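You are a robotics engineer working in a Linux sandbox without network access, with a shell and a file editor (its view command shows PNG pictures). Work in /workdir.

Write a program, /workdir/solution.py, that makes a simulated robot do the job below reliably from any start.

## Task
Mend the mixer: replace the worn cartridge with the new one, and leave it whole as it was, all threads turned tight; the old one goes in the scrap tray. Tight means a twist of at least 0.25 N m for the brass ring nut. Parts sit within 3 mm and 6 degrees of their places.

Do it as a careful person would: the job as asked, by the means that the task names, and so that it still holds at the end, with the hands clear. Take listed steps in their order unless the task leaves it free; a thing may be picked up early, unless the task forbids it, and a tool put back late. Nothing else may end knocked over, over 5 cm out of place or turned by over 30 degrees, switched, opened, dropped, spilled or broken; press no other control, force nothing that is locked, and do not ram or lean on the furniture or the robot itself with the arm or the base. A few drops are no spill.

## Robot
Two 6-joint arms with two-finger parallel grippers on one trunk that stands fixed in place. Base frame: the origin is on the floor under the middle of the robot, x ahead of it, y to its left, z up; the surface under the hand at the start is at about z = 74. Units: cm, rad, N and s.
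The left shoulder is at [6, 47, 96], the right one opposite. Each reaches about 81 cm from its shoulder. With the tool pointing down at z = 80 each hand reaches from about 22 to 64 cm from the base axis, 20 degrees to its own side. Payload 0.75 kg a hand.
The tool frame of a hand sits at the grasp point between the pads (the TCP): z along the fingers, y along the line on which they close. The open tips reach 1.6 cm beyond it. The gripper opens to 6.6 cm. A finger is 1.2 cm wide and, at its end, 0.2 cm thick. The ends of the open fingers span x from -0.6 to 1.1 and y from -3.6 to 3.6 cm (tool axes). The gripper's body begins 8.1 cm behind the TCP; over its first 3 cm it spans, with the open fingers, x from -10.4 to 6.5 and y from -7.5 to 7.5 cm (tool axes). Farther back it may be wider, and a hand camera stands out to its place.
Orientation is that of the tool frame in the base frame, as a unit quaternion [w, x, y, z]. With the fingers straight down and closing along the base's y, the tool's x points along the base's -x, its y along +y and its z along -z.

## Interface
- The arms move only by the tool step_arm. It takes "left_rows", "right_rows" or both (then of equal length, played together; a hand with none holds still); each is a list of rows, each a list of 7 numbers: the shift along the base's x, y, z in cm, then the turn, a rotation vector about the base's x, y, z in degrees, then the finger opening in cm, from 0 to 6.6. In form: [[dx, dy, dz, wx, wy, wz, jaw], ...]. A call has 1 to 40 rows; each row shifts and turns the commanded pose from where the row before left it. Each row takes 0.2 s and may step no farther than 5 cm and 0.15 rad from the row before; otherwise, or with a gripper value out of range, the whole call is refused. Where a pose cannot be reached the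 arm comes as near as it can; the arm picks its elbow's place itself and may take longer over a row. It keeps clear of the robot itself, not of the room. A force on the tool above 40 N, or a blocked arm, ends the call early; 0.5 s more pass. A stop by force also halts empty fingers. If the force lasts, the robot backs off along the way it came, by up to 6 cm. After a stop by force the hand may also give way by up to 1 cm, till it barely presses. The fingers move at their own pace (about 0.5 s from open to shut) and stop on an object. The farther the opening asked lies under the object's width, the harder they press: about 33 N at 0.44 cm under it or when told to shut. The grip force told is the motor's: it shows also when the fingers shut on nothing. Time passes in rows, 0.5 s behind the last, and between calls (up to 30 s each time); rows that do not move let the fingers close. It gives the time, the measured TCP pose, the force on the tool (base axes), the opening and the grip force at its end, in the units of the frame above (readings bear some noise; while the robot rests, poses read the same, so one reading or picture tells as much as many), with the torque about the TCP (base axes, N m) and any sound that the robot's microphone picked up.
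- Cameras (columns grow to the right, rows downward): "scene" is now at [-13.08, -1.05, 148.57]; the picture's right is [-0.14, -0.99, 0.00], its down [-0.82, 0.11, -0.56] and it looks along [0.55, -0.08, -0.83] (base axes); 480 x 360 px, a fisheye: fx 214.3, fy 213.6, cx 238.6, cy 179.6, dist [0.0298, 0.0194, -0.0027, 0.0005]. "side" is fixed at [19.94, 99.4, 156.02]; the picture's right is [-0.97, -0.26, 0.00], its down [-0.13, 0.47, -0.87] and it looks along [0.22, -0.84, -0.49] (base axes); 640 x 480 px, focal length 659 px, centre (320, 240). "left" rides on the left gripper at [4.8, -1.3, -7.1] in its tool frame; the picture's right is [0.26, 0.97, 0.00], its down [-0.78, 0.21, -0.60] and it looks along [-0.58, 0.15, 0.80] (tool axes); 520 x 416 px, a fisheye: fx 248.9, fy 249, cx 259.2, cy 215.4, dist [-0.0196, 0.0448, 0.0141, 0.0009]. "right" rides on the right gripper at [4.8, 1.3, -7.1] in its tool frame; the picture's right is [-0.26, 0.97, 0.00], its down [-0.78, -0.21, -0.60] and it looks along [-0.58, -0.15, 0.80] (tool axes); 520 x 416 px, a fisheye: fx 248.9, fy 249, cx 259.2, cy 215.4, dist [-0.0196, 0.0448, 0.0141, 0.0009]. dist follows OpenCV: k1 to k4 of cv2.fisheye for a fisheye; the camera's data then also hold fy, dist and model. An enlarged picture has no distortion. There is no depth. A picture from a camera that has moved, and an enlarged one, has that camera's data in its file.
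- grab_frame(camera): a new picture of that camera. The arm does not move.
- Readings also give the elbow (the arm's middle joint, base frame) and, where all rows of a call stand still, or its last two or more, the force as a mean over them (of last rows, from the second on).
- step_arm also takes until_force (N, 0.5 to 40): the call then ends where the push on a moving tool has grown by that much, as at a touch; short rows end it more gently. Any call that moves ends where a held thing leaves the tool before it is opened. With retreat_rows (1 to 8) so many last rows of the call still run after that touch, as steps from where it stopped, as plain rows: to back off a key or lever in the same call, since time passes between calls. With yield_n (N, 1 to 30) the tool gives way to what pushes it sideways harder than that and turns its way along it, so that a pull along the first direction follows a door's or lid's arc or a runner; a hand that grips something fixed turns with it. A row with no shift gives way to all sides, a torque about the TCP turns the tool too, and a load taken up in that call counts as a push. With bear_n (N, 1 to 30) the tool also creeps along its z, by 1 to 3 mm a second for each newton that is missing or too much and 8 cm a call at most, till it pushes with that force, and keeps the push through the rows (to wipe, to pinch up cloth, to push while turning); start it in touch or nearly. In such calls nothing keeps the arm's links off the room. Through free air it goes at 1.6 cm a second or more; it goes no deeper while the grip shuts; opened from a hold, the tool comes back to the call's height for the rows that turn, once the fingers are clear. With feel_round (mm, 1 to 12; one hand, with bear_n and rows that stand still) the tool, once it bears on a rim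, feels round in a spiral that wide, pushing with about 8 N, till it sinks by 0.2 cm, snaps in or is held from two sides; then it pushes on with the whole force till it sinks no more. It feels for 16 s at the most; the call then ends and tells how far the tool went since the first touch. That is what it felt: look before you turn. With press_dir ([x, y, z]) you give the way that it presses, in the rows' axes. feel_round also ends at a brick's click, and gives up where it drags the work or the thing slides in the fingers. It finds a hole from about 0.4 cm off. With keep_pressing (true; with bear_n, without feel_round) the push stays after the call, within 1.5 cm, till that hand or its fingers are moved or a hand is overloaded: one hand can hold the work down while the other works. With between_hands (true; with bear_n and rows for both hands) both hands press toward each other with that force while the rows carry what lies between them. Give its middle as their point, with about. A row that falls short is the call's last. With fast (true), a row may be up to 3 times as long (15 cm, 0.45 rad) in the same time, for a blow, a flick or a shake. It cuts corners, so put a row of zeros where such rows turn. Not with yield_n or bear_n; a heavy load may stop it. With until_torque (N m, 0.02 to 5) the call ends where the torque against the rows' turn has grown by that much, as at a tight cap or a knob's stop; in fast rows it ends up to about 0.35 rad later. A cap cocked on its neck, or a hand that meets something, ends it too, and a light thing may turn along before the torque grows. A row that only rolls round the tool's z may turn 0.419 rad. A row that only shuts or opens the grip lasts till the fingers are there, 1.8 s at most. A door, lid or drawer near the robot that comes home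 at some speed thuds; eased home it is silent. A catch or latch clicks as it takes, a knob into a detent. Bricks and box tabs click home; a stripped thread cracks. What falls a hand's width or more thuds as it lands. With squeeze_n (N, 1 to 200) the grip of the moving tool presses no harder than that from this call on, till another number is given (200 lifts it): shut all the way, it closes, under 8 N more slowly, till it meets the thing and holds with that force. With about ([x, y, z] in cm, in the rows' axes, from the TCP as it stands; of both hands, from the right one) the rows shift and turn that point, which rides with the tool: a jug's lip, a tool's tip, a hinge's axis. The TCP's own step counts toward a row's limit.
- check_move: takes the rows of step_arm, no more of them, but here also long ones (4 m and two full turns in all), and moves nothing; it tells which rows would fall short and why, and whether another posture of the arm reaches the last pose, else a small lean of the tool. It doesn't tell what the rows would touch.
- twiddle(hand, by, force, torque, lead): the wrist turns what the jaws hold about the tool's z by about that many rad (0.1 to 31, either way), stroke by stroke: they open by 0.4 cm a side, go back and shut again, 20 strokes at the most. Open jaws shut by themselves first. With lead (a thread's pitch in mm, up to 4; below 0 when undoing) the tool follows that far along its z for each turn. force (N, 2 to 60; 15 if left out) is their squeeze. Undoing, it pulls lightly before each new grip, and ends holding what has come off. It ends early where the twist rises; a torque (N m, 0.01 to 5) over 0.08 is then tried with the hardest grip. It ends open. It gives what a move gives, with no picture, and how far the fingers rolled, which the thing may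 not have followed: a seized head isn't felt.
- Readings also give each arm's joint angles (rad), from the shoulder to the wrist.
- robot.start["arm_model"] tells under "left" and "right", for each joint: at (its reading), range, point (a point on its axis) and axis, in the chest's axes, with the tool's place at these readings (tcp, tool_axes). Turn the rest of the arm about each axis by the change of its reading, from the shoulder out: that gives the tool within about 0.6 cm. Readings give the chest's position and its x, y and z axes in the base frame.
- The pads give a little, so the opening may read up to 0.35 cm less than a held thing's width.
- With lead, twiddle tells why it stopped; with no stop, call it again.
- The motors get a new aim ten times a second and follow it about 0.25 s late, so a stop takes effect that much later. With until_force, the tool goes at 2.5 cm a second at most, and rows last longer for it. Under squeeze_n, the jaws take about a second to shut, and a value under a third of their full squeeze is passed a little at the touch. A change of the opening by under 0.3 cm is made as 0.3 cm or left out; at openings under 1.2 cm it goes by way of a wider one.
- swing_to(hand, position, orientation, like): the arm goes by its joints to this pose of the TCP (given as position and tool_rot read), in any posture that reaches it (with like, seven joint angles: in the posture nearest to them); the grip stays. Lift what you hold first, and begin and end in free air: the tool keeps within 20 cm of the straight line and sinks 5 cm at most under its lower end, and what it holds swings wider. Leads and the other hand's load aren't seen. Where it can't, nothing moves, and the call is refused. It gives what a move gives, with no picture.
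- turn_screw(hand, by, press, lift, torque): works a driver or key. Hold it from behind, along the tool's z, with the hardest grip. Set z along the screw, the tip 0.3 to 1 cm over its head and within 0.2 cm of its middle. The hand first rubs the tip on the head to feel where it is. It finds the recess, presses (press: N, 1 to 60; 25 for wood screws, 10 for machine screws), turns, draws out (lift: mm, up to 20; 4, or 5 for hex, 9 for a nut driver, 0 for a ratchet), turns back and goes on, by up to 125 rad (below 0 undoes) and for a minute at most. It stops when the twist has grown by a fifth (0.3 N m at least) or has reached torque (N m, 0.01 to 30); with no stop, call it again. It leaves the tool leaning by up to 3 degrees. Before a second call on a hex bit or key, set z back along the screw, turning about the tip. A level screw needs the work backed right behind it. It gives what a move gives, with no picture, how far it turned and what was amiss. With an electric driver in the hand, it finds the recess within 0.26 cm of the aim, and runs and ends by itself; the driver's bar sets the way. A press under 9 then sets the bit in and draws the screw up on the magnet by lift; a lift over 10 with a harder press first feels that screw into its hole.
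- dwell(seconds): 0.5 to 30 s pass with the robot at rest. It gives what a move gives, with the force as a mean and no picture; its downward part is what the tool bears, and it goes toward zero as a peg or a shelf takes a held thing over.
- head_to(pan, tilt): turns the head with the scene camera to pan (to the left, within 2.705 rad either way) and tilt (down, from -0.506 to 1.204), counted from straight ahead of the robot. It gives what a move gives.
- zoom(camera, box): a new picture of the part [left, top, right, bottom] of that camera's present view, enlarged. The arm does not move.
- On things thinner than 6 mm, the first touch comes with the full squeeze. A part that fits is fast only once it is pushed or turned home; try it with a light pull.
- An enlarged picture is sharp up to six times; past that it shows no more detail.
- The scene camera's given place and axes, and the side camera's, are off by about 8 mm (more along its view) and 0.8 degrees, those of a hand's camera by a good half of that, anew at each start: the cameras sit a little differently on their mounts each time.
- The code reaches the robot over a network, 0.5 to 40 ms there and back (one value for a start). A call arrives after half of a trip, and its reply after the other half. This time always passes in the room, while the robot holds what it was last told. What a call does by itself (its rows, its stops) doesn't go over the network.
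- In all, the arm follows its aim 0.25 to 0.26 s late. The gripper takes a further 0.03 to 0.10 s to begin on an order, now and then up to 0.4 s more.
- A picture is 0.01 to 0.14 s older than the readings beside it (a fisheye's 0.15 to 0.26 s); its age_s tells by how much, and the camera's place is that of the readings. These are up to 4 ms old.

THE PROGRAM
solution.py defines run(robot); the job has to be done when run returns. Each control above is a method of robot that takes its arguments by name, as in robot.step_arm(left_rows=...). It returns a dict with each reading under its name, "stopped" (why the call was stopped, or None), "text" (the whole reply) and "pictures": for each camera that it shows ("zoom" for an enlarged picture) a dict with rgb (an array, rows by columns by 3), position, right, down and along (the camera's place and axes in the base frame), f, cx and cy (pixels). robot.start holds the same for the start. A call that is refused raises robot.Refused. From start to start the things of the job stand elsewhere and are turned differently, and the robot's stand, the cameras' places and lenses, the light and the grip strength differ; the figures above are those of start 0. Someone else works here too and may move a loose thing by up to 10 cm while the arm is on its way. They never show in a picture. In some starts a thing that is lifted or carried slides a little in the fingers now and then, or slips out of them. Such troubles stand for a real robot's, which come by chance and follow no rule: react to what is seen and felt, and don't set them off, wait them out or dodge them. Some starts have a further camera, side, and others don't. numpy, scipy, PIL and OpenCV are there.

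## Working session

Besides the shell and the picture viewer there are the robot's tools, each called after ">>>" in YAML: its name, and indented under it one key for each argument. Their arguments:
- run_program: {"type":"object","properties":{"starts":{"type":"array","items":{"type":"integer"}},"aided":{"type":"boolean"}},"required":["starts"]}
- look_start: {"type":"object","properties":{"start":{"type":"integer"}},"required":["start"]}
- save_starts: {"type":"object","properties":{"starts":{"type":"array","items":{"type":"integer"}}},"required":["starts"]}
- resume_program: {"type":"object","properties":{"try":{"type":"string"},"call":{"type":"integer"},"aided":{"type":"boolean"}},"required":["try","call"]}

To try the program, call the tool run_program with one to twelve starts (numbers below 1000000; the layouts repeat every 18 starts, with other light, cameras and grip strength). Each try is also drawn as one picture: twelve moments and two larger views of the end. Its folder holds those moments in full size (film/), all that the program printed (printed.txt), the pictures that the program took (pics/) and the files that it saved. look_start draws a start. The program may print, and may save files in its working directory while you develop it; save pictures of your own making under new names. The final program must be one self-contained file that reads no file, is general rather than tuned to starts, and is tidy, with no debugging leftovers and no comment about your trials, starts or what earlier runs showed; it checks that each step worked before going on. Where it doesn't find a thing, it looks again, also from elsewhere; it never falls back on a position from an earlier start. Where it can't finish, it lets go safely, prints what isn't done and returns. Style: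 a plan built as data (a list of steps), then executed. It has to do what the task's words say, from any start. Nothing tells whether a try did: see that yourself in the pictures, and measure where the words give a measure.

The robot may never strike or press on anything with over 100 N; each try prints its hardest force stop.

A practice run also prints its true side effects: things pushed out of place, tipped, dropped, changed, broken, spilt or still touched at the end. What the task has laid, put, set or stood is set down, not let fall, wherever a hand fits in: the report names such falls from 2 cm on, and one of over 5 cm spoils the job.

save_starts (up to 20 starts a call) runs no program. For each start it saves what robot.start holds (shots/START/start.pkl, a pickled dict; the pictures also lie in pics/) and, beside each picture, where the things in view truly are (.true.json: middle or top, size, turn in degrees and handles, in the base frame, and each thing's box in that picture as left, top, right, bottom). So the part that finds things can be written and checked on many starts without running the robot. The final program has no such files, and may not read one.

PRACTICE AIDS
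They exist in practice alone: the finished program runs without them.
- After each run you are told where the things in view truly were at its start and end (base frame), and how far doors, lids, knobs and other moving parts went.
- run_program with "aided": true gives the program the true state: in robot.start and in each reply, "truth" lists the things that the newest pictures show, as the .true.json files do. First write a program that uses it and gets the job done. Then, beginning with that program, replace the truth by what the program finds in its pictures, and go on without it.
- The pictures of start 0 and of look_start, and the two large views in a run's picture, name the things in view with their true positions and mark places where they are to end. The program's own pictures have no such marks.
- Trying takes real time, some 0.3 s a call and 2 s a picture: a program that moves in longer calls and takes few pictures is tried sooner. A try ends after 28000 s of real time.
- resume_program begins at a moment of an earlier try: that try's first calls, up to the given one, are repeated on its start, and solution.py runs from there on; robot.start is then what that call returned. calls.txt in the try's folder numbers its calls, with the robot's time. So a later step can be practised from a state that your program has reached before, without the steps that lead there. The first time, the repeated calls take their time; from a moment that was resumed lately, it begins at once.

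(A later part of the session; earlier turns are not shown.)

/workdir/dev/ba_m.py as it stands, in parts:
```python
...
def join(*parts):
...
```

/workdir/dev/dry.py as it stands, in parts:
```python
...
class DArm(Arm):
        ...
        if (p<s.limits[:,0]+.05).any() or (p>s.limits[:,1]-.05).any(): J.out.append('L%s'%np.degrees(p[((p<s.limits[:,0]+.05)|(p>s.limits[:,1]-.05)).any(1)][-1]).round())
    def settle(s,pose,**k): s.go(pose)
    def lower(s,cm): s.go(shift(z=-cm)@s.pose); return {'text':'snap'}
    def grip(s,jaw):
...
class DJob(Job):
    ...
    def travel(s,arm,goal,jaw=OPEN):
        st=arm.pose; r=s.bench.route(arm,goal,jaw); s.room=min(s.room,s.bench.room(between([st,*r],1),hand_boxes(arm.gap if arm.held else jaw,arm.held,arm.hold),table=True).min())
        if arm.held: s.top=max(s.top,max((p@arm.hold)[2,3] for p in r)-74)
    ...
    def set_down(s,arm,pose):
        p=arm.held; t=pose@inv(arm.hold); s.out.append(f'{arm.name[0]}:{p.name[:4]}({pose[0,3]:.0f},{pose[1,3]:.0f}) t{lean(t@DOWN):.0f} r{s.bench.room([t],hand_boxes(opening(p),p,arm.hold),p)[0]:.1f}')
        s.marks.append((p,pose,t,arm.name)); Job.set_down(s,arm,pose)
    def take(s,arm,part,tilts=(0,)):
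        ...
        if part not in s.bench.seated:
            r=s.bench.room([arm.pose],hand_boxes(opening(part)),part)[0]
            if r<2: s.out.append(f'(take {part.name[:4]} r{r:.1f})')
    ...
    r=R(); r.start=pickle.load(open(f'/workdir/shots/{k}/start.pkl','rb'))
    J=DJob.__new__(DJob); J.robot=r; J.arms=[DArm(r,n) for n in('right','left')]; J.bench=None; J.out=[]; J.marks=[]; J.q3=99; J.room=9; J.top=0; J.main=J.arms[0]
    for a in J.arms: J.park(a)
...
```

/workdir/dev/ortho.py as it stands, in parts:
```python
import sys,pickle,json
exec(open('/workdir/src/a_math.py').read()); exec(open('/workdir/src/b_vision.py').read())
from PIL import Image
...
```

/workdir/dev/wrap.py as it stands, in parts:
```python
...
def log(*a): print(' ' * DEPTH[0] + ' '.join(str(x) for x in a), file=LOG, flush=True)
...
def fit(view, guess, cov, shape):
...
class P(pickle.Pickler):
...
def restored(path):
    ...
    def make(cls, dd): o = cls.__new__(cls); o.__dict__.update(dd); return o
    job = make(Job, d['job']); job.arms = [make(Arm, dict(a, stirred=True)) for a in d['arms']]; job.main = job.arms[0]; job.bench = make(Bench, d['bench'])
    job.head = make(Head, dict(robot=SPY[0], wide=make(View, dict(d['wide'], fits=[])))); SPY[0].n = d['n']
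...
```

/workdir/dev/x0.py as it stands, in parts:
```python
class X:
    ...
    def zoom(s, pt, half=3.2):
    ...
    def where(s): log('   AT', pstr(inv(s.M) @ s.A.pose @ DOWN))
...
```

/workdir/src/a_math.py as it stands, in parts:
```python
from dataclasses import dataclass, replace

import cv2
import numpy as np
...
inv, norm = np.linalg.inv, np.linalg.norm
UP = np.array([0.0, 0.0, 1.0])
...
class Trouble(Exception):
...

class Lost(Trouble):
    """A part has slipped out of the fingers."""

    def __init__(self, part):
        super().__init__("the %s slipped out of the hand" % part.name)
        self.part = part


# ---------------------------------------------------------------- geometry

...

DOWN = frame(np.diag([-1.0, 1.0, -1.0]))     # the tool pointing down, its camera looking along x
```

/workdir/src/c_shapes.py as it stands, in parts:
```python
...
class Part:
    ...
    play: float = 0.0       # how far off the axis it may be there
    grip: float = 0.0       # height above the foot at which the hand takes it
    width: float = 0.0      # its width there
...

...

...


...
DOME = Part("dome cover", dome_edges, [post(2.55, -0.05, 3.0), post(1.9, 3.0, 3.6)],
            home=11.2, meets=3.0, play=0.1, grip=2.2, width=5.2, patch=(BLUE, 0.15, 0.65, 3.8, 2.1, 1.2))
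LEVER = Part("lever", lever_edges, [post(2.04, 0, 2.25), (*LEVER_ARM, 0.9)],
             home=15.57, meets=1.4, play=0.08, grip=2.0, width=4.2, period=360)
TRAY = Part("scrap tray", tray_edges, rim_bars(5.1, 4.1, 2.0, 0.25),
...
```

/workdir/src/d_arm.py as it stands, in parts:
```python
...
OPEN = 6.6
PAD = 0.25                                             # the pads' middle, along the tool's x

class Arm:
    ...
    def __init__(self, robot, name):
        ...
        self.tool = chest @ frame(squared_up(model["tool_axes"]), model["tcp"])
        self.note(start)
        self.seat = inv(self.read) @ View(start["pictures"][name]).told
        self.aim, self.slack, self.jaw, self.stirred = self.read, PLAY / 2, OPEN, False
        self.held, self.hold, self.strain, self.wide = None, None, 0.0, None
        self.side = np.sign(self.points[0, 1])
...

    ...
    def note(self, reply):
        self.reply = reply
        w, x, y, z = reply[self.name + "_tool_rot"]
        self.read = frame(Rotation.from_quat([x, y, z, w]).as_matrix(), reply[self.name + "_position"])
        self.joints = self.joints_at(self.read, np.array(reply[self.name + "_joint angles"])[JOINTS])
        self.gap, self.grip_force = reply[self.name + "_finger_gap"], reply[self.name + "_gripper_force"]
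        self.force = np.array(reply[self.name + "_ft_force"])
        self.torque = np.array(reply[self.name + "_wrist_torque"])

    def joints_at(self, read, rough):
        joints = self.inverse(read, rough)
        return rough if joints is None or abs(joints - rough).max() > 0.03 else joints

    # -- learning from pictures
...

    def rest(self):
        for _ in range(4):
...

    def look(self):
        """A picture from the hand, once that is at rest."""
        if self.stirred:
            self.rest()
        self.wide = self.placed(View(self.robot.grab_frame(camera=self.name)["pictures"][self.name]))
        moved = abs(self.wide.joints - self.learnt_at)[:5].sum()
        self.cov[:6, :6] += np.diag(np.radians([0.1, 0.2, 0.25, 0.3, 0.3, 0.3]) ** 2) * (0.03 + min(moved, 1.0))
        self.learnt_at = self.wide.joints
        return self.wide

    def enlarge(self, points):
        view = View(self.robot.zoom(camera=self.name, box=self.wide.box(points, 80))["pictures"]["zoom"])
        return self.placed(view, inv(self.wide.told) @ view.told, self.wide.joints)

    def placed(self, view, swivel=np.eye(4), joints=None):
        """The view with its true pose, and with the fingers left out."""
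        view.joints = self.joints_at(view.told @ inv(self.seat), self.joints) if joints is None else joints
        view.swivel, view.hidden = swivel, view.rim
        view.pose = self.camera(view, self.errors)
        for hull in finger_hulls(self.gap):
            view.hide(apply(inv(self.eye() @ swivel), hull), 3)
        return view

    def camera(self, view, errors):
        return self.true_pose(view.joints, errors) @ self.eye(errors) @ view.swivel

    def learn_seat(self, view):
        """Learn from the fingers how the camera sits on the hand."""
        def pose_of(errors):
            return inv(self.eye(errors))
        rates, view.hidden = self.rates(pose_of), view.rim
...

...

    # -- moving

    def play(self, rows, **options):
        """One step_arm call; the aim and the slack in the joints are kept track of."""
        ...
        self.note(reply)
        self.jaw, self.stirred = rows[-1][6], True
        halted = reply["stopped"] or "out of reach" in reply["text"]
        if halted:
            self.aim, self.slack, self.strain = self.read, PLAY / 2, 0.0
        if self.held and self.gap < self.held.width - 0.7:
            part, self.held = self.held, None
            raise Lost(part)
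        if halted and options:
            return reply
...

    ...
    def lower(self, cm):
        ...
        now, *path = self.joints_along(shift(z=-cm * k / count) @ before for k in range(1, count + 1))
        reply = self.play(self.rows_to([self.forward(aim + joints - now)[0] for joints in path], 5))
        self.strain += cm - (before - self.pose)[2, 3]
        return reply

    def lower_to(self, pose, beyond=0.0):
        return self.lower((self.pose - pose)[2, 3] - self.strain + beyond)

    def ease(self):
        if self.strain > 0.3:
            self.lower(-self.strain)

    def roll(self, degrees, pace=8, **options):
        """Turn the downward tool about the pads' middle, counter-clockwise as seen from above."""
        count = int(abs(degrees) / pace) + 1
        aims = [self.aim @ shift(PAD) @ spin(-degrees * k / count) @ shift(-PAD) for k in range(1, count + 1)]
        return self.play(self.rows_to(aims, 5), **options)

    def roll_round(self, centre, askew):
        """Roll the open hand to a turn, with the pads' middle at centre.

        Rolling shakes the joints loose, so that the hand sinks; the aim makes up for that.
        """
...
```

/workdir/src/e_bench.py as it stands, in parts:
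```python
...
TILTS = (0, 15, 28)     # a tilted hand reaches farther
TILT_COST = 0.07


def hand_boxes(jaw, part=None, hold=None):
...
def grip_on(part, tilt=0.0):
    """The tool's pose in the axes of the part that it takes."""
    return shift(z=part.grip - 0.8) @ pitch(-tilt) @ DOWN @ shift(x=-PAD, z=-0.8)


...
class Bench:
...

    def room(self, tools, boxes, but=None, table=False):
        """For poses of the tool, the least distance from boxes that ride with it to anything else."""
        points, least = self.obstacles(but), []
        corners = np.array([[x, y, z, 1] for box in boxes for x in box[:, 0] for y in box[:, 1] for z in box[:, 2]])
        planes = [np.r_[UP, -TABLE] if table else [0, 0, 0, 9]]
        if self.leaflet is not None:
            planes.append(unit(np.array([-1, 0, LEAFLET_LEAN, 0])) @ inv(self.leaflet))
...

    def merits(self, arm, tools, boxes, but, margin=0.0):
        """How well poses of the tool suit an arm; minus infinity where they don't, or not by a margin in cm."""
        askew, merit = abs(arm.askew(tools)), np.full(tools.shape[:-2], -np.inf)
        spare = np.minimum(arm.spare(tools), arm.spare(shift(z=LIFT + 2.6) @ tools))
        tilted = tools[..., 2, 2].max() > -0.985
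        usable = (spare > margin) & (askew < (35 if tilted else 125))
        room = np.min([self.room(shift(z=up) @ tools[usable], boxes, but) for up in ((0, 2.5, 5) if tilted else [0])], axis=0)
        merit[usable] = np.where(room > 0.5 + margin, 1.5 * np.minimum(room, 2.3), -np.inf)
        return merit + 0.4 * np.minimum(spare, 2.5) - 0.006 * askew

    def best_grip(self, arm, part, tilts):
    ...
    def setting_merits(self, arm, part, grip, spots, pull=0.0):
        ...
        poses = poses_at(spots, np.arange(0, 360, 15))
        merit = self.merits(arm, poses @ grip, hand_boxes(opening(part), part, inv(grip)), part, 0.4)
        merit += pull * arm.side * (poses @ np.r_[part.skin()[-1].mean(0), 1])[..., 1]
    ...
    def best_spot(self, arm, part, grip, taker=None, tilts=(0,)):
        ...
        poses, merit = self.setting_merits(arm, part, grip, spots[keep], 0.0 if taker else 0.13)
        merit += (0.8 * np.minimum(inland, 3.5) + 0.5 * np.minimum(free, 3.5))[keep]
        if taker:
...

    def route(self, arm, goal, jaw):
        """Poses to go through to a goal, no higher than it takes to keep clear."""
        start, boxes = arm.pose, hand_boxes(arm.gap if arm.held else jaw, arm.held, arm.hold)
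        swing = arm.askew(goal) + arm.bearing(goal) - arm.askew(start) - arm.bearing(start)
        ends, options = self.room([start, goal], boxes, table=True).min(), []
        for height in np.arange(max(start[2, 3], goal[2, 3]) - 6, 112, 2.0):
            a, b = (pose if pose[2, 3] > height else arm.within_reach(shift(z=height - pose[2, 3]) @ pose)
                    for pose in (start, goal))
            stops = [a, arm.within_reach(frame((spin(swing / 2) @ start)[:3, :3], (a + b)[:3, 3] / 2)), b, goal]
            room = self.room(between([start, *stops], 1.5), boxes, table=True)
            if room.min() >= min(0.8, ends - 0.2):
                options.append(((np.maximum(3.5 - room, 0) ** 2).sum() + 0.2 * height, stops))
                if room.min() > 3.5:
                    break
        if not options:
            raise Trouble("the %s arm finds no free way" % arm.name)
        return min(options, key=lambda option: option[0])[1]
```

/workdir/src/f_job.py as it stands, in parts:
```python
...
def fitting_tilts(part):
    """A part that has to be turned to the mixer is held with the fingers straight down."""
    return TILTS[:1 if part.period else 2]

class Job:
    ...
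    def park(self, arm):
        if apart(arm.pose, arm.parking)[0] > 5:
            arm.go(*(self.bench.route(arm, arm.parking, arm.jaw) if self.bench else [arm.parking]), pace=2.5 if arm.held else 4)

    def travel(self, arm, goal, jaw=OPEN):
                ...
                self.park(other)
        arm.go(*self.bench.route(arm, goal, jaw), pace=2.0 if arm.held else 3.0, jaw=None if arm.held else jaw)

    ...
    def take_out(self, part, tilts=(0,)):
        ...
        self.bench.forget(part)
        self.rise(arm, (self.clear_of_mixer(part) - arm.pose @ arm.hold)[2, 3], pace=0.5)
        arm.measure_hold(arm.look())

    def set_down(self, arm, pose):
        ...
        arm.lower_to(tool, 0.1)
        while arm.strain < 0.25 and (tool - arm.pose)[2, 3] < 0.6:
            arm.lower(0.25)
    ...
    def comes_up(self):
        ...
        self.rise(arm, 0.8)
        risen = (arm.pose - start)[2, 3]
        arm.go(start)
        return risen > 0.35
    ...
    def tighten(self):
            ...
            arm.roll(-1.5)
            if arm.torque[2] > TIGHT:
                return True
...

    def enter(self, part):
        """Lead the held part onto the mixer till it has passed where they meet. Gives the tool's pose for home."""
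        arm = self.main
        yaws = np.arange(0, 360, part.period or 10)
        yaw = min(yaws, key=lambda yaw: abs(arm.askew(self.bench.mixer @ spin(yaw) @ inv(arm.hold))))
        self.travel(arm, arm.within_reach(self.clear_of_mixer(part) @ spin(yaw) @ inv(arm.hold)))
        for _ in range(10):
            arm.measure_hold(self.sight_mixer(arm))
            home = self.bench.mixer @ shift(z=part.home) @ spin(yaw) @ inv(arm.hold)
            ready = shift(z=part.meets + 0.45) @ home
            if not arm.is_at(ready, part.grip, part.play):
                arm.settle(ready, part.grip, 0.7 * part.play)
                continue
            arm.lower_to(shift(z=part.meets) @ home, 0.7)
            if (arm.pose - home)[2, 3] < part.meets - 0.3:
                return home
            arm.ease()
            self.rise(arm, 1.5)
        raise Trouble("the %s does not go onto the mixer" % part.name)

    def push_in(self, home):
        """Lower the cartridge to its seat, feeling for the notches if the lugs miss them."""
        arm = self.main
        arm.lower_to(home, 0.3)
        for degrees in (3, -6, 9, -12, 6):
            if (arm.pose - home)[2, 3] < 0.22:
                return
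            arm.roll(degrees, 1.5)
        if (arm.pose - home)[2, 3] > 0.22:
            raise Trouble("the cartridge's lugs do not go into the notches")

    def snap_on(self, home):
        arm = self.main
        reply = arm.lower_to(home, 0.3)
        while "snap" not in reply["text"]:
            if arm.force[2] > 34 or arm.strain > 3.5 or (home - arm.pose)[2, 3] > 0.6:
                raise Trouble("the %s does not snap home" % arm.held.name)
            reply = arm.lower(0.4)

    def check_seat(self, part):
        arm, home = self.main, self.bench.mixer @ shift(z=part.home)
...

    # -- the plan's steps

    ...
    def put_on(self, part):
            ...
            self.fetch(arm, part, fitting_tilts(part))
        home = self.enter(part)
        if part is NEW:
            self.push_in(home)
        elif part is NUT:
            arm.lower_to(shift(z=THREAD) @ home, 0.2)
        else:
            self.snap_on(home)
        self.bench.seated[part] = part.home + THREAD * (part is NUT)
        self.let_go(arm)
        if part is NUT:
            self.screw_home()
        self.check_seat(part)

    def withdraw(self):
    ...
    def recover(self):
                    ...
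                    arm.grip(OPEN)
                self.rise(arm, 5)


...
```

View /workdir/runs/038_start10/film.png

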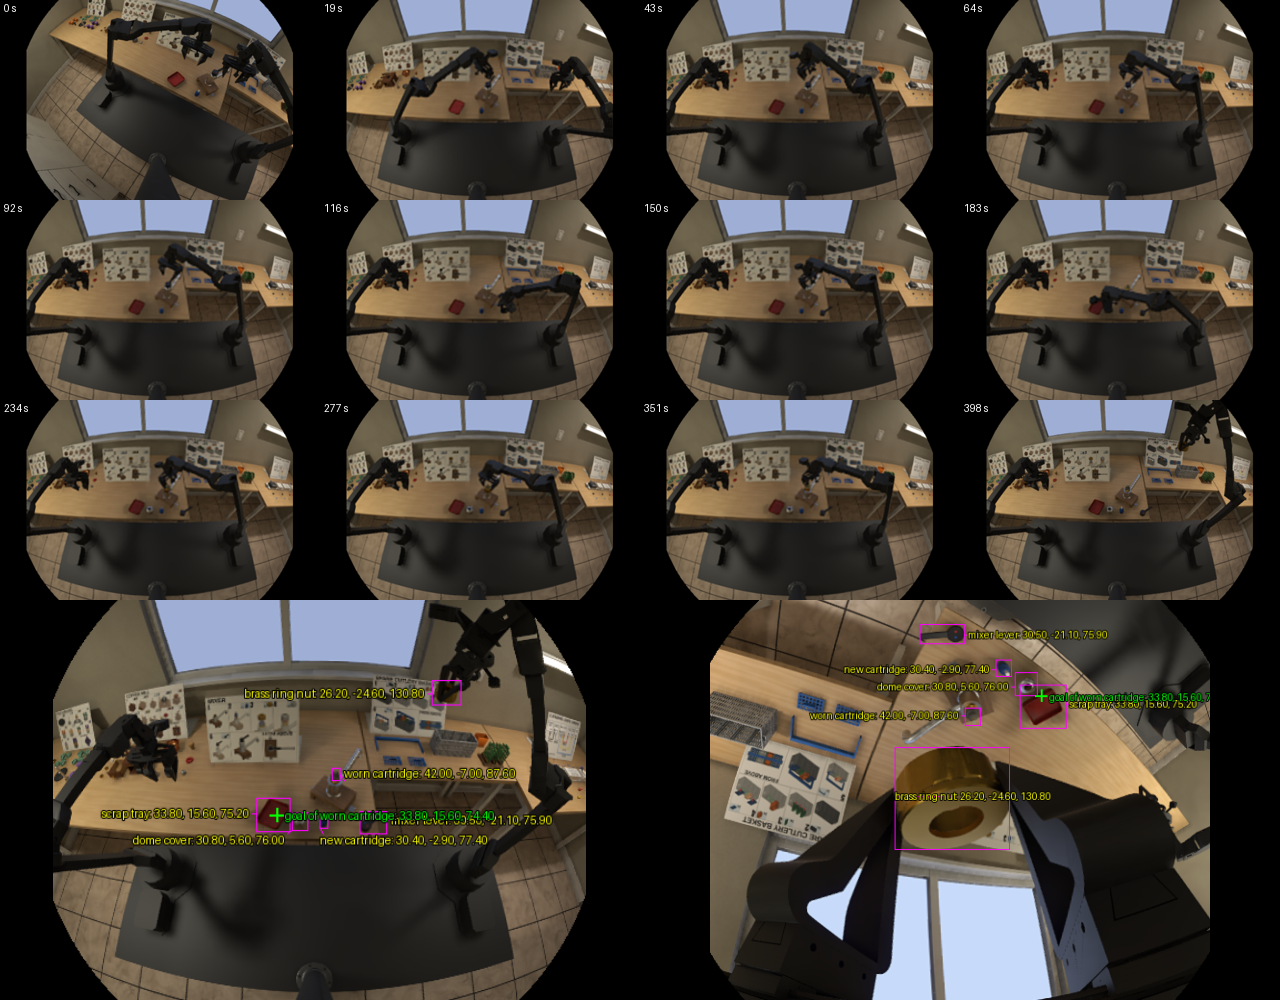

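```bash
cd /workdir && grep -m2 "= sight lever" runs/038_start7/log.txt | cut -c1-200; grep "= mixer" runs/038_start7/log.txt | cut -c1-200; grep -A40 "slipped out" runs/036_start9/log.txt | grep -m3 "= sight" | cut -c1-200; grep -B3 -A1 "#5[0-9] r\|#6[0-3] r" runs/038_start7/log.txt | grep "#[0-9]* r" | cut -c1-170 | tail -5; cat runs/038_start7/printed.txt | head -20
```

```text
   = sight lever False <true#69 [74.4, 11.5, 1.6] foot -1.3 yaw 90.0 tilt 90>
   = sight lever False <true#70 [74.4, 11.5, 1.6] foot -1.3 yaw 90.0 tilt 90>
 = mixer [ 43.15 -17.43  74.  ] z[0. 0.] yaw -35.8 <true#7 [42.0, -17.0, 87.2] foot 85.2 yaw -35.0 tilt 0> ['17.6/180', '16.4/-90', '10.3/-1']
    = sight worn cartridge False <true#245 [48.6, 8.0, 75.9] foot 73.5 yaw 87.0 tilt 90>
    = sight worn cartridge False <true#248 [48.6, 8.0, 75.9] foot 73.5 yaw 87.0 tilt 90>
     #51 r n13 d[-0.04  0.03  0.04] w[-0. -0. -0.]  t=92.4 p=[42.36, -17.44, 94.48] F=[0.8, 0.4, 3.5] Tz=-0.03 gap=6.61 gf=0.1 
     #55 r n5 d[ 0.   -0.01 -2.91] w[-0.  -0.  -0.1]  t=96.8 p=[42.36, -17.5, 91.56] F=[1.0, 0.9, 3.9] Tz=0.03 gap=6.61 gf=0.1 
   #56 r n2 d[0. 0. 0.] w[0. 0. 0.]  t=97.9 p=[42.35, -17.53, 91.54] F=[0.3, -1.0, 6.6] Tz=0.01 gap=4.09 gf=32.4 
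   #57 r n11 d[0.02 0.03 4.89] w[ 1.  -1.3  0.1]  t=100.6 p=[42.24, -17.57, 94.69] F=[2.0, 1.8, -7.0] Tz=0.0 gap=4.09 gf=32.9 heard: pop
    #63 r n34 d[-12.88 -11.55 -17.2 ] w[ -1.4   1.4 -24.4]  t=108.5 p=[35.13, -23.94, 97.57] F=[0.6, 0.0, 0.8] Tz=-0.02 gap=0.0 gf=25.9 heard: thud, thud | stopped in row
take the lever off: the lever slipped out of the hand
take the lever off: the lever is not seen
take the lever off: the lever is not seen
take the lever off: the lever is not seen
Not done: take the lever off; take the dome cover off; take the ring nut off; put the worn cartridge in the scrap tray; put the new cartridge in; screw the ring nut on; press the dome cover on; press the lever on
```

```bash
cd /workdir && python3 - <<'E'
import re,glob,numpy as np
R=[];E=[];P=[]
for f in sorted(glob.glob('runs/038_start*/log.txt')):
    L=open(f).read().split('\n'); ctx=''
    for i,l in enumerate(L):
        m=re.search(r'> (reach_for|enter|push_in|snap_on|set_down|let_go|screw_home|rise|recover)',l)
        if m: ctx=m.group(1)
        m=re.search(r'= z \S+ strain (\S+)',l)
        if m:
            F=re.search(r'F=\[(.*?)\]',L[i-1]); d=re.search(r' d\[(.*?)\]',L[i-1])
            if not F: continue
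            fz=float(F.group(1).split(',')[2]); dz=float(d.group(1).split()[2])
            if ctx=='reach_for' and dz<-2: R.append((float(m.group(1)),fz))
            if ctx=='enter' and dz<0: E.append((f[13:16],float(m.group(1)),fz))
            if ctx=='push_in': P.append((f[13:16],float(m.group(1)),fz))
R=np.array(R); print(len(R),np.percentile(R,[0,5,25,50,75,95,100],axis=0).T.round(2))
print(' '.join(f'{a[1:].strip("/")}:{b:.2f}/{c:.0f}' for a,b,c in E)); print(P)
E
```

```text
122 [[-0.27 -0.03  0.05  0.1   0.19  0.29  0.41]
 [ 3.    3.5   4.2   4.6   5.    5.5   6.1 ]]
0:0.19/5 0:0.09/4 0:0.21/7 0:0.20/6 0:0.51/14 1:0.65/15 1:0.14/5 1:1.04/17 1:0.44/9 1:0.52/9 1:0.59/10 1:0.55/9 11:0.20/5 11:0.05/4 11:0.17/9 11:0.13/5 11:0.52/14 2:0.03/4 2:0.10/4 2:0.15/3 2:0.23/5 2:0.10/5 2:0.17/4 2:0.04/4 3:0.03/5 3:0.27/5 3:0.21/9 3:0.06/4 3:0.53/14 4:0.14/5 4:0.21/5 4:0.19/2 4:0.30/4 4:0.09/6 5:0.15/5 5:0.12/5 5:0.26/9 5:0.36/6 5:0.09/5 6:0.06/4 6:0.10/4 6:0.24/3 6:0.15/3 6:0.00/3 8:0.39/13 9:0.03/4 9:0.07/5 9:0.17/7 9:0.05/5 9:0.08/5
[('t0/', 0.29, 8.3), ('t1/', 0.3, 10.4), ('t11', 0.34, 5.2), ('t2/', 0.25, 11.7), ('t3/', 0.25, 9.8), ('t4/', 0.23, 7.7), ('t5/', 0.86, 14.1), ('t6/', 0.26, 8.4), ('t8/', 2.27, 29.0), ('t9/', 0.25, 9.3)]
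```

```bash
cd /workdir && for k in 0 3 2; do awk '/==== 11/,/==== 12/' runs/038_start$k/log.txt | awk '/> enter/,/> let_go/' | grep -A1 '= hold\|n[123] d\[ *-*0.0[0-9]* *-*0.0[0-9]* *-[01]' | grep '= hold\|= z\|F=' | grep -v 'n1[0-9] \|n[4-9] ' | sed -E 's/ +/ /g; s/w\[[^]]*\]//; s/t=[0-9.]+ p=\[[^]]*\]//; s/Tz.*gf=[0-9.]+//' | cut -c1-170 | tail -12; echo; done
```

```text
 #533 r n2 d[-0.03 -0.02 -1.16]   F=[0.7, 0.9, 3.5]  
 = z 92.56 strain 0.09 [ 41.29 -16.48 90.36] z[-0.1 0. ] yaw -35.0
 #534 r n2 d[-0.02 -0.02 -0.99]   F=[4.0, 3.2, 13.3]  
 = z 91.84 strain 0.36 [ 41.34 -16.49 89.63] z[-0.1 -0.1] yaw -35.1
 #535 r n1 d[-0.01 -0.01 -0.39]   F=[1.9, 4.1, 15.6]  
 = z 91.82 strain 0.74 [ 41.35 -16.5 89.61] z[-0.5 -0.3] yaw -35.1
 #536 r n1 d[-0.01 -0.01 -0.39]   F=[0.4, 0.2, 18.9]  
 = z 91.79 strain 1.12 [ 41.37 -16.49 89.58] z[-0.7 -0.5] yaw -35.1
 #537 r n1 d[-0.02 -0.01 -0.39]   F=[-1.8, -1.3, 20.3]  
 = z 91.68 strain 1.40 [ 41.41 -16.47 89.47] z[-0.9 -0.5] yaw -35.1
 #538 r n1 d[-0.02 -0.01 -0.39]   F=[-4.1, -2.3, 23.2]  heard: snap
 = z 91.50 strain 1.62 [ 41.4 -16.47 89.29] z[-1. -0.6] yaw -35.2

 #730 r n2 d[-0.03 -0.02 -0.99]   F=[5.3, 5.5, 9.7]  
 = z 91.72 strain 0.37 [ 48.19 -12.58 89.64] z[ 0.1 -0.1] yaw -34.5
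 #731 r n1 d[-0.01 -0.01 -0.4 ]   F=[5.8, 7.1, 15.3]  
 = z 91.71 strain 0.76 [ 48.22 -12.56 89.63] z[ 0. -0.1] yaw -34.6
 #732 r n1 d[-0.02 -0.01 -0.4 ]   F=[5.0, 6.7, 17.4]  
 = z 91.70 strain 1.15 [ 48.22 -12.57 89.62] z[-0.3 -0.4] yaw -34.5
 #733 r n1 d[-0.02 -0.01 -0.4 ]   F=[5.4, 3.9, 20.2]  
 = z 91.68 strain 1.53 [ 48.23 -12.57 89.6 ] z[-0.7 -0.7] yaw -34.4
 #734 r n1 d[-0.02 -0.01 -0.4 ]   F=[-2.7, -1.4, 23.2]  
 = z 91.67 strain 1.92 [ 48.24 -12.57 89.59] z[-0.7 -0.7] yaw -34.4
 #735 r n1 d[-0.02 -0.02 -0.39]   F=[-0.4, 1.6, 27.5]  heard: snap
 = z 91.56 strain 2.21 [ 48.21 -12.63 89.47] z[-0.8 -0.7] yaw -34.3

 #635 r n2 d[-0.01 -0.01 -1.12]   F=[0.9, 1.7, 4.5]  
 = z 92.28 strain 0.04 [41.63 -7.98 90.31] z[0.3 0. ] yaw -35.4
 #636 r n2 d[-0.01 -0.01 -1. ]   F=[6.0, 5.4, 11.3]  
 = z 91.63 strain 0.39 [41.66 -7.96 89.66] z[ 0.1 -0.2] yaw -35.4
 #637 r n1 d[-0.01 -0.01 -0.4 ]   F=[5.7, 5.4, 17.1]  
 = z 91.62 strain 0.78 [41.67 -7.96 89.65] z[ 0.1 -0.3] yaw -35.4
 #638 r n1 d[-0.01 -0.01 -0.4 ]   F=[2.5, 3.4, 19.3]  
 = z 91.61 strain 1.17 [41.69 -7.96 89.64] z[-0.4 -0.6] yaw -35.5
 #639 r n1 d[-0.01 -0.01 -0.4 ]   F=[1.2, 0.9, 21.4]  
 = z 91.60 strain 1.55 [41.69 -7.95 89.62] z[-0.4 -0.8] yaw -35.6
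 #640 r n1 d[-0.01 -0.01 -0.4 ]   F=[-1.8, 0.0, 23.6]  heard: snap
 = z 91.48 strain 1.83 [41.7 -7.95 89.5 ] z[-0.6 -0.9] yaw -35.6
```

```bash
cd /workdir && python3 - <<'E'
import re
def sub(f,a,b,n=1):
    s=open(f).read(); assert s.count(a)>=1,(f,a); open(f,'w').write(s.replace(a,b) if n==0 else s.replace(a,b,n))
A='src/d_arm.py'
sub(A,'''        self.note(start)
        self.seat = inv(self.read) @ View(start["pictures"][name]).told
        self.aim, self.slack, self.jaw, self.stirred = self.read, PLAY / 2, OPEN, False
''','''        self.snapped = False
        self.note(start)
        self.seat = inv(self.read) @ View(start["pictures"][name]).told
        self.aim, self.slack, self.jaw = self.read, PLAY / 2, OPEN
''')
sub(A,'''        self.reply = reply
        w, x, y, z = reply[self.name + "_tool_rot"]
        self.read = frame(Rotation.from_quat([x, y, z, w]).as_matrix(), reply[self.name + "_position"])
        self.joints = self.joints_at(self.read, np.array(reply[self.name + "_joint angles"])[JOINTS])
        self.gap, self.grip_force = reply[self.name + "_finger_gap"], reply[self.name + "_gripper_force"]
        self.force = np.array(reply[self.name + "_ft_force"])
        self.torque = np.array(reply[self.name + "_wrist_torque"])

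    def joints_at(self, read, rough):
        joints = self.inverse(read, rough)
        return rough if joints is None or abs(joints - rough).max() > 0.03 else joints
''','''        w, x, y, z = reply[self.name + "_tool_rot"]
        self.read = frame(Rotation.from_quat([x, y, z, w]).as_matrix(), reply[self.name + "_position"])
        rough = np.array(reply[self.name + "_joint angles"])[JOINTS]
        joints = self.inverse(self.read, rough)
        self.joints = rough if joints is None or abs(joints - rough).max() > 0.03 else joints
        self.gap, self.push = reply[self.name + "_finger_gap"], reply[self.name + "_ft_force"][2]
        self.twist = reply[self.name + "_wrist_torque"][2]
        self.snapped |= "snap" in reply["text"]
''')
s=open(A).read()
a=s.index('    def rest(self):'); b=s.index('    def learn_seat(')
s=s[:a]+'''    def look(self):
        """A picture from the hand, once that is at rest."""
        for _ in range(4):
            before = self.read
            self.note(self.robot.dwell(seconds=0.6))
            if norm((self.read - before)[:3, 3]) < 0.035:
                break
        self.check_hold()
        moved = abs(self.joints - self.learnt_at)[:5].sum()
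        self.cov[:6, :6] += np.diag(np.radians([0.1, 0.2, 0.25, 0.3, 0.3, 0.3]) ** 2) * (0.03 + min(moved, 1.0))
        self.learnt_at = self.joints
        self.wide = self.placed(View(self.robot.grab_frame(camera=self.name)["pictures"][self.name]))
        return self.wide

    def enlarge(self, points):
        view = View(self.robot.zoom(camera=self.name, box=self.wide.box(points, 80))["pictures"]["zoom"])
        return self.placed(view, inv(self.wide.told) @ view.told)

    def placed(self, view, swivel=np.eye(4)):
        """The view with its true pose, and with the fingers left out."""
        view.swivel, view.hidden = swivel, view.rim
        view.pose = self.camera(view, self.errors)
        for hull in finger_hulls(self.gap):
            view.hide(apply(inv(self.eye() @ swivel), hull), 3)
        return view

    def camera(self, view, errors):
        return self.true_pose(self.joints, errors) @ self.eye(errors) @ view.swivel

'''+s[b:]
open(A,'w').write(s)
sub(A,'''        self.jaw, self.stirred = rows[-1][6], True
''','''        self.jaw = rows[-1][6]
''')
sub(A,'''        if self.held and self.gap < self.held.width - 0.7:
            part, self.held = self.held, None
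            raise Lost(part)
''','''        self.check_hold()
''')
sub(A,'''    # -- moving

''','''    def check_hold(self):
        if self.held and self.gap < self.held.width - 0.7:
            part, self.held = self.held, None
            raise Trouble("the %s slipped out of the hand" % part.name)

    # -- moving

''')
sub(A,'''        reply = self.play(self.rows_to([self.forward(aim + joints - now)[0] for joints in path], 5))
        self.strain += cm - (before - self.pose)[2, 3]
        return reply

    def lower_to(self, pose, beyond=0.0):
        return self.lower((self.pose - pose)[2, 3] - self.strain + beyond)
''','''        self.play(self.rows_to([self.forward(aim + joints - now)[0] for joints in path], 5))
        self.strain += cm - (before - self.pose)[2, 3]

    def over(self, pose):
        return (self.pose - pose)[2, 3]

    def lower_to(self, pose, beyond=0.0):
        self.lower(self.over(pose) - self.strain + beyond)

    def sink(self, pose):
        """Go on down to a pose, step by step, unless something is in the way. True if the tool gets there."""
        light = max(self.push, 4.0) + 4.5
        while self.over(pose) > 0.2 and self.strain < 0.6 and self.push < light:
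            self.lower(min(self.over(pose) + 0.1, 0.95))
        return self.over(pose) <= 0.2

    def bear_down(self, pose, most):
        """Push on down till a snap is heard, the push has grown to most or the tool has passed a pose."""
        while not self.snapped and self.push < most and self.strain < 4 and self.over(pose) > 0:
            self.lower(0.4)
''')
sub('src/a_math.py','''class Lost(Trouble):
    """A part has slipped out of the fingers."""

    def __init__(self, part):
        super().__init__("the %s slipped out of the hand" % part.name)
        self.part = part


''','')
sub('src/a_math.py','from dataclasses','import heapq\nfrom dataclasses')
sub('src/a_math.py','''DOWN = frame''','''def cheapest_way(cost, first, last):
    """The cells of a grid from first to last, going on to the next column, up or down; None if all ways are barred."""
    queue, done = [(0.0, [first])], set()
    while queue:
        total, way = heapq.heappop(queue)
        if way[-1] == last:
            return way
        if way[-1] not in done:
            done.add(way[-1])
            for on, up in ((1, 0), (1, 1), (1, -1), (0, 1), (0, -1)):
                cell = way[-1][0] + on, way[-1][1] + up
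                if cell[0] <= last[0] and cost(*cell) < np.inf:
                    heapq.heappush(queue, (total + np.hypot(on, up) * cost(*cell), way + [cell]))
    return None


DOWN = frame''')
sub('src/a_math.py','from dataclasses import dataclass, replace\n','from dataclasses import dataclass, replace\nfrom functools import lru_cache\n')

B='src/e_bench.py'
s=open(B).read()
a=s.index('    def route(')
s=s[:a]+'''    def route(self, arm, goal, jaw):
        """Poses to go through to a goal, clear of everything; a held part is carried low."""
        start, boxes = arm.pose, hand_boxes(arm.gap if arm.held else jaw, arm.held, arm.hold)
        swing = arm.askew(goal) + arm.bearing(goal) - arm.askew(start) - arm.bearing(start)
        levels = round((goal - start)[2, 3] / CELL)
        end = shift(z=-levels * CELL) @ goal
        track = [start, *between([start, frame((spin(swing / 2) @ start)[:3, :3], (start + end)[:3, 3] / 2), end], CELL)]
        least, points = min(0.8, self.room([start, goal], boxes).min() - 0.2), self.obstacles()

        def tool(step, level):
            return goal if (step, level) == (len(track) - 1, levels) else arm.within_reach(shift(z=level * CELL) @ track[step])

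        @lru_cache(None)
        def cost(step, level):
            pose = tool(step, level)
            room = self.room([pose], boxes, points)[0]
            if room < least or pose[2, 3] > max(114, start[2, 3] + 1):
                return np.inf
            if arm.held:
                return 1 + 0.25 * ((pose @ arm.hold)[2, 3] - TABLE) + 3 * max(2.5 - room, 0) ** 2
            return 1 + max(3.5 - room, 0) ** 2

        way = cheapest_way(cost, (0, 0), (len(track) - 1, levels))
        if way is None:
            raise Trouble("the %s arm finds no free way" % arm.name)
        return [tool(*cell) for cell in way[1:]]
'''
open(B,'w').write(s)
sub(B,'TILT_COST = 0.07\n','TILT_COST = 0.07\nCELL = 2.0              # cm between the poses of a route\n')
sub(B,'''    def room(self, tools, boxes, but=None, table=False):
        """For poses of the tool, the least distance from boxes that ride with it to anything else."""
        points, least = self.obstacles(but), []
        corners = np.array([[x, y, z, 1] for box in boxes for x in box[:, 0] for y in box[:, 1] for z in box[:, 2]])
        planes = [np.r_[UP, -TABLE] if table else [0, 0, 0, 9]]
''','''    def room(self, tools, boxes, points, floor=TABLE):
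        """For poses of the tool, the least distance from boxes that ride with it to points, the floor or the leaflet."""
        corners = np.array([[x, y, z, 1] for box in boxes for x in box[:, 0] for y in box[:, 1] for z in box[:, 2]])
        planes, least = [np.r_[UP, -floor]], []
''')
sub(B,'''        least, points = min(0.8, self.room([start, goal], boxes).min() - 0.2), self.obstacles()
''','''        points = self.obstacles()
        least = min(0.8, self.room([start, goal], boxes, points).min() - 0.2)
''')
sub(B,'''    def merits(self, arm, tools, boxes, but, margin=0.0):
        """How well poses of the tool suit an arm; minus infinity where they don't, or not by a margin in cm."""
        askew, merit = abs(arm.askew(tools)), np.full(tools.shape[:-2], -np.inf)
        spare = np.minimum(arm.spare(tools), arm.spare(shift(z=LIFT + 2.6) @ tools))
        tilted = tools[..., 2, 2].max() > -0.985
        usable = (spare > margin) & (askew < (35 if tilted else 125))
        room = np.min([self.room(shift(z=up) @ tools[usable], boxes, but) for up in ((0, 2.5, 5) if tilted else [0])], axis=0)
        merit[usable] = np.where(room > 0.5 + margin, 1.5 * np.minimum(room, 2.3), -np.inf)
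        return merit + 0.4 * np.minimum(spare, 2.5) - 0.006 * askew
''','''    def merits(self, arm, tools, boxes, but):
        """How well poses of the tool suit an arm; minus infinity where they don't."""
        askew, merit, points = abs(arm.askew(tools)), np.full(tools.shape[:-2], -np.inf), self.obstacles(but)
        spare = np.minimum(arm.spare(tools), arm.spare(shift(z=LIFT + 2.6) @ tools))
        tilted = tools[..., 2, 2].max() > -0.985
        usable = (spare > 0) & (askew < (35 if tilted else 125))
        room = np.min([self.room(shift(z=up) @ tools[usable], boxes, points, 0) for up in (0, 2.5, 5)[:1 + 2 * tilted]], 0)
        merit[usable] = np.where(room > 0.5, np.interp(room, (0.5, 0.9, 2.3), (-2.5, 1.35, 3.45)), -np.inf)
        return merit + np.interp(spare, (0, 0.5, 2.5), (-3, 0.2, 1)) - 0.006 * askew
''')
sub(B,'hand_boxes(opening(part), part, inv(grip)), part, 0.4)','hand_boxes(opening(part), part, inv(grip)), part)')
sub(B,'''    return shift(z=part.grip - 0.8) @ pitch''','''    return shift(z=part.grip - 0.8 + 0.006 * tilt) @ pitch''')
sub(B,"(0.8 * np.minimum(inland, 3.5) + 0.5","(np.interp(inland, (0, 3.5, 8), (0, 2.8, 4)) + 0.5")

J='src/f_job.py'
sub(J,'    return TILTS[:1 if part.period else 2]','    return TILTS[:1] if part.period else TILTS')
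sub(J,'arm.torque[2] > TIGHT','arm.twist > TIGHT')
sub(J,'''pace=2.5 if arm.held else 4)''','''pace=3)''')
sub(J,'''pace=2.0 if arm.held else 3.0, jaw''','''pace=3, jaw''')
s=open(J).read()
a=s.index('    def enter('); b=s.index('    # -- the plan\'s steps')
s=s[:a]+'''    def enter(self, part):
        """Lead the held part onto the mixer till it has passed where they meet. Gives the tool's pose for home."""
        arm = self.main
        yaws = np.arange(0, 360, part.period or 10)
        yaw = min(yaws, key=lambda yaw: abs(arm.askew(self.bench.mixer @ spin(yaw) @ inv(arm.hold))))
        self.travel(arm, arm.within_reach(self.clear_of_mixer(part) @ spin(yaw) @ inv(arm.hold)))
        for _ in range(10):
            arm.measure_hold(self.sight_mixer(arm))
            home = self.bench.mixer @ shift(z=part.home) @ spin(yaw) @ inv(arm.hold)
            ready = shift(z=part.meets + 0.45) @ home
            if not arm.is_at(ready, part.grip, part.play):
                arm.settle(ready, part.grip, 0.7 * part.play)
            elif arm.sink(shift(z=max(part.meets - 1.3, 0.5)) @ home):
                return home
            else:
                arm.ease()
                self.rise(arm, 1 - arm.over(ready))
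        raise Trouble("the %s does not go onto the mixer" % part.name)

    def push_in(self, home):
        """Lower the cartridge to its seat, feeling for the notches if the lugs miss them."""
        arm = self.main
        arm.sink(home)
        for degrees in (3, -6, 9, -12, 6):
            if arm.over(home) > 0.22:
                arm.lower_to(home, 0.2)
                arm.roll(degrees, 1.5)
        if arm.over(home) > 0.22:
            raise Trouble("the cartridge's lugs do not go into the notches")
        arm.lower_to(home, 0.3)

    def press_on(self, part):
        """Press a part that sits loosely on the mixer home, with the fingertips on its top."""
        arm, grip = self.main, self.bench.best_grip(self.main, part, (0,))
        if grip is None:
            raise Trouble("the hand cannot get over the %s" % part.name)
        tool = shift(z=part.top + TIPS - part.grip) @ grip[0]
        self.travel(arm, arm.within_reach(shift(z=3.5) @ tool), 2.6)
        self.sight_mixer(arm, part)
        arm.settle(shift(z=1.0) @ tool, within=0.15)
        arm.bear_down(shift(z=-0.6) @ tool, 35)
        arm.ease()
        self.rise(arm, 2.5)
        arm.grip(OPEN)
        if not arm.snapped:
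            raise Trouble("the %s does not snap home" % part.name)

    def check_seat(self, part):
        arm, home = self.main, self.bench.mixer @ shift(z=part.home)
        view = self.sight_mixer(arm, part)
        rough = fit(view, inv(view.pose) @ home, spread((0.06, 0.06, 0.3), (1, 1, 4 if part.period else 0.1)), part.shape)
        close, found = closer(arm, view, part, rough)
        off = inv(home) @ close.pose @ found.pose
        if found.share < 0.3 or norm(off[:3, 3]) > 0.25 or abs(heading(off)) > 5:
            self.bench.seated[part] += max(off[2, 3], 0)
            raise Trouble("the %s does not sit in its place" % part.name)

'''+s[b:]
open(J,'w').write(s)
sub(J,'''        home = self.enter(part)
        if part is NEW:
            self.push_in(home)
        elif part is NUT:
            arm.lower_to(shift(z=THREAD) @ home, 0.2)
        else:
            self.snap_on(home)
        self.bench.seated[part] = part.home + THREAD * (part is NUT)
        self.let_go(arm)
        if part is NUT:
            self.screw_home()
        self.check_seat(part)
''','''        arm.snapped = False
        home = self.enter(part)
        if part is NEW:
            self.push_in(home)
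        elif part is NUT:
            arm.lower_to(shift(z=THREAD) @ home, 0.2)
        else:
            arm.lower_to(home, 0.3)
            arm.bear_down(shift(z=-0.15) @ home, 16)
        self.bench.seated[part] = part.home + THREAD * (part is NUT)
        self.let_go(arm)
        if part is NUT:
            self.screw_home()
        elif part is not NEW and not arm.snapped:
            self.press_on(part)
        self.check_seat(part)
''')
sub(J,'''                self.rise(arm, 5)
''','''                self.rise(arm, np.clip(TABLE + 24 - arm.pose[2, 3], 0, 5))
''')
sub(J,'''        while arm.strain < 0.25 and (tool - arm.pose)[2, 3] < 0.6:''','''        while arm.strain < 0.25 and arm.over(tool) > -0.6:''')
sub(J,'''        risen = (arm.pose - start)[2, 3]
''','''        risen = arm.over(start)
''')
sub(J,'''pace=0.5)
        arm.measure_hold(arm.look())
''','''pace=0.5)
''')
C='src/c_shapes.py'
sub(C,'''    grip: float = 0.0 ''','''    top: float = 0.0        # height above the foot at which it is pressed home
    grip: float = 0.0 ''')
sub(C,'play=0.1, grip=2.2','play=0.1, top=4.0, grip=2.2')
sub(C,'play=0.08, grip=2.0','play=0.08, top=2.5, grip=2.0')
sub(A,'''PAD = 0.25  ''','''TIPS = 1.6                                             # the fingers' ends, along the tool's z
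PAD = 0.25  ''')
W='dev/wrap.py'
sub(W,"dict(a, stirred=True)","a")
sub('dev/dry.py',"hand_boxes(arm.gap if arm.held else jaw,arm.held,arm.hold),table=True)","hand_boxes(arm.gap if arm.held else jaw,arm.held,arm.hold),s.bench.obstacles())")
sub('dev/dry.py',"hand_boxes(opening(p),p,arm.hold),p)","hand_boxes(opening(p),p,arm.hold),s.bench.obstacles(p),0)")
sub('dev/dry.py',"hand_boxes(opening(part)),part)","hand_boxes(opening(part)),s.bench.obstacles(part),0)")
sub('dev/dry.py',"    def lower(s,cm): s.go(shift(z=-cm)@s.pose); return {'text':'snap'}","    def lower(s,cm): s.go(shift(z=-cm)@s.pose); s.snapped=s.held is DOME or s.held is None")
sub('dev/dry.py',"    def check_seat","    def press_on(s,p): s.main.snapped=False; s.main.push=0; Job.press_on(s,p)\n    def check_seat")
E
grep -n "nproc" /dev/null; nproc; time python3 dev/dry.py
```

```text
2Traceback (most recent call last):
  File "/workdir/dev/dry.py", line 55, in <module>
    for name,f,*a in PLAN[4:]: getattr(J,f.__name__)(*a)
                               ~~~~~~~~~~~~~~~~~~~~~^^^^
  File "/workdir/src/f_job.py", line 387, in put_on
    home = self.enter(part)
  File "/workdir/src/f_job.py", line 299, in enter
    arm.settle(ready, part.grip, 0.7 * part.play)
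    ~~~~~~~~~~^^^^^^^^^^^^^^^^^^^^^^^^^^^^^^^^^^^
TypeError: DArm.settle() takes 2 positional arguments but 4 were given

real	0m14.833s
user	0m13.430s
sys	0m1.542s
```

```bash
cd /workdir && python3 - <<'E'
def sub(f,a,b):
    s=open(f).read(); assert s.count(a)>=1,(f,a); open(f,'w').write(s.replace(a,b,1))
sub('src/d_arm.py','''    def sink(self, pose):''','''    def sink(self, pose, step=0.5):''')
sub('src/d_arm.py','''            self.lower(min(self.over(pose) + 0.1, 0.95))
''','''            self.lower(min(self.over(pose) + 0.1, step))
            step = 0.5
''')
sub('src/f_job.py','0.5)) @ home):','0.5)) @ home, 1.0):')
sub('dev/dry.py','def settle(s,pose,**k)','def settle(s,pose,*a,**k)')
sub('dev/dry.py',"J.bench=None;","J.bench=None; J.arms[0].push=J.arms[1].push=0;")
E
(ONLY="0 1 2 3 4 5 6 7 8" python3 dev/dry.py > /tmp/d1.txt 2>&1; cp /tmp/m.png /tmp/m1.png) & (sleep 20; ONLY="9 10 11 12 13 14 15 16 17" python3 dev/dry.py > /tmp/d2.txt 2>&1; cp /tmp/m.png /tmp/m2.png) ; wait; cat /tmp/d1.txt /tmp/d2.txt
```

```text
0 18s q3 39 room 1.1 top 21 r:leve(29,-29) t0 r2.6 r:dome(35,6) t15 r3.0 r:ring(29,-18) t0 r1.9 r:worn(35,-6) t0 r1.6 r:new (28,4) t28 r2.2 (take ring r1.8)
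1 25s q3 54 room 0.9 top 19 r:leve(27,-20) t0 r1.8 r:dome(30,3) t0 r2.2 r:ring(36,-20) t15 r1.3 r:worn(25,-3) t0 r2.7 l:worn(44,26) t0 r1.6 l:new (25,-3) t0 r2.5 (take ring r1.3) (take dome r2.0) (take leve r1.8)
2 26s q3 39 room 1.6 top 19 r:leve(29,-19) t0 r2.6 r:dome(33,2) t0 r2.6 r:ring(29,-8) t0 r1.8 r:worn(28,7) t0 r2.5 l:worn(52,14) t0 r2.0 l:new (28,7) t0 r2.6 (take ring r1.9)
3 30s q3 41 room 1.5 top 19 r:leve(34,-24) t0 r2.6 r:dome(40,-2) t0 r2.2 r:ring(34,-12) t0 r2.5 r:worn(33,2) t0 r2.4 l:worn(56,18) t0 r1.7 l:new (34,3) t0 r3.1 (take dome r2.0)
4 26s q3 40 room 0.8 top 19 r:leve(29,-24) t0 r2.6 r:dome(30,-9) t0 r1.9 r:ring(30,-18) t15 r0.8 r:worn(30,5) t0 r2.5 l:worn(48,8) t0 r2.0 (take ring r0.9)
5 43s q3 50 room 0.9 top 19 r:leve(27,-20) t0 r1.8 r:dome(28,4) t0 r2.3 r:ring(36,-20) t15 r1.3 r:worn(25,-3) t0 r2.7 l:worn(46,16) t0 r2.2 l:new (25,-3) t0 r2.5 (take ring r1.3) (take leve r1.8)
6 53s q3 16 room 1.6 top 19 r:leve(34,-34) t0 r2.6 r:dome(40,-12) t0 r2.2 r:ring(41,-4) t0 r2.4 r:worn(35,1) t0 r2.9 l:worn(46,9) t0 r1.6 r:new (35,1) t28 r2.9 (take dome r2.0)
7 15s q3 30 room 1.0 top 21 r:leve(29,-29) t0 r2.6 r:dome(44,1) t15 r2.3 r:ring(29,-21) t15 r0.9 r:worn(34,-1) t0 r1.6 (take ring r1.0) (take dome r1.2)
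8 48s q3 48 room 1.7 top 19 r:leve(29,-24) t0 r2.6 r:dome(35,-2) t0 r2.2 r:ring(29,-12) t0 r2.5 r:worn(30,4) t0 r2.9 l:worn(40,26) t0 r1.7 l:new (30,4) t15 r2.4 (take dome r2.0)
9 23s q3 33 room 1.5 top 19 r:leve(34,-29) t0 r2.6 r:dome(38,-6) t0 r2.4 r:ring(34,-17) t0 r2.5 r:worn(35,1) t0 r2.3 l:worn(50,10) t0 r0.7 (take new  r1.9) r:new (39,1) t15 r2.3
10 19s q3 34 room 0.8 top 19 r:leve(29,-19) t0 r2.6 r:dome(34,4) t0 r1.0 r:ring(30,-13) t15 r0.8 r:worn(28,7) t0 r2.3 l:worn(34,16) t0 r1.9 (take ring r0.9) (take dome r1.9)
11 22s q3 33 room 1.5 top 19 r:leve(25,-25) t0 r2.3 r:dome(37,2) t0 r2.2 r:ring(25,-9) t0 r1.9 r:worn(30,6) t0 r2.9 l:worn(38,27) t0 r1.6
12 34s q3 27 room 1.6 top 19 r:leve(30,-35) t0 r2.3 r:dome(35,-12) t0 r2.2 r:ring(40,-5) t0 r2.4 r:worn(34,-0) t0 r2.8 l:worn(35,11) t0 r1.7 (take dome r2.0)
13 37s q3 45 room 1.2 top 19 r:leve(29,-24) t0 r2.6 r:dome(30,-8) t0 r2.4 r:ring(29,-16) t15 r0.9 r:worn(29,5) t0 r2.3 l:worn(33,19) t0 r1.6 (take ring r1.0)
14 23s q3 41 room 1.5 top 19 r:leve(30,-34) t0 r1.9 r:dome(30,-14) t0 r2.4 r:ring(46,-7) t0 r2.4 r:worn(34,3) t0 r1.8 (take leve r1.9)
15 63s q3 38 room 1.5 top 19 r:leve(34,-29) t0 r2.6 r:dome(39,-5) t0 r2.2 r:ring(34,-17) t0 r2.5 r:worn(37,3) t0 r2.3 l:worn(52,20) t0 r1.7 l:new (35,3) t0 r3.6
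16 56s q3 40 room 1.7 top 19 r:leve(34,-29) t0 r2.6 r:dome(40,-7) t0 r2.2 r:ring(34,-17) t0 r2.5 r:worn(38,0) t0 r2.4 l:worn(51,11) t0 r0.9 (take new  r1.7) r:new (37,0) t15 r2.7 (take dome r2.0)
17 41s q3 39 room 1.2 top 19 r:leve(29,-24) t0 r2.6 r:dome(33,0) t0 r2.4 r:ring(29,-16) t15 r0.9 r:worn(29,6) t0 r2.4 l:worn(44,7) t0 r1.8 (take ring r1.0)
```

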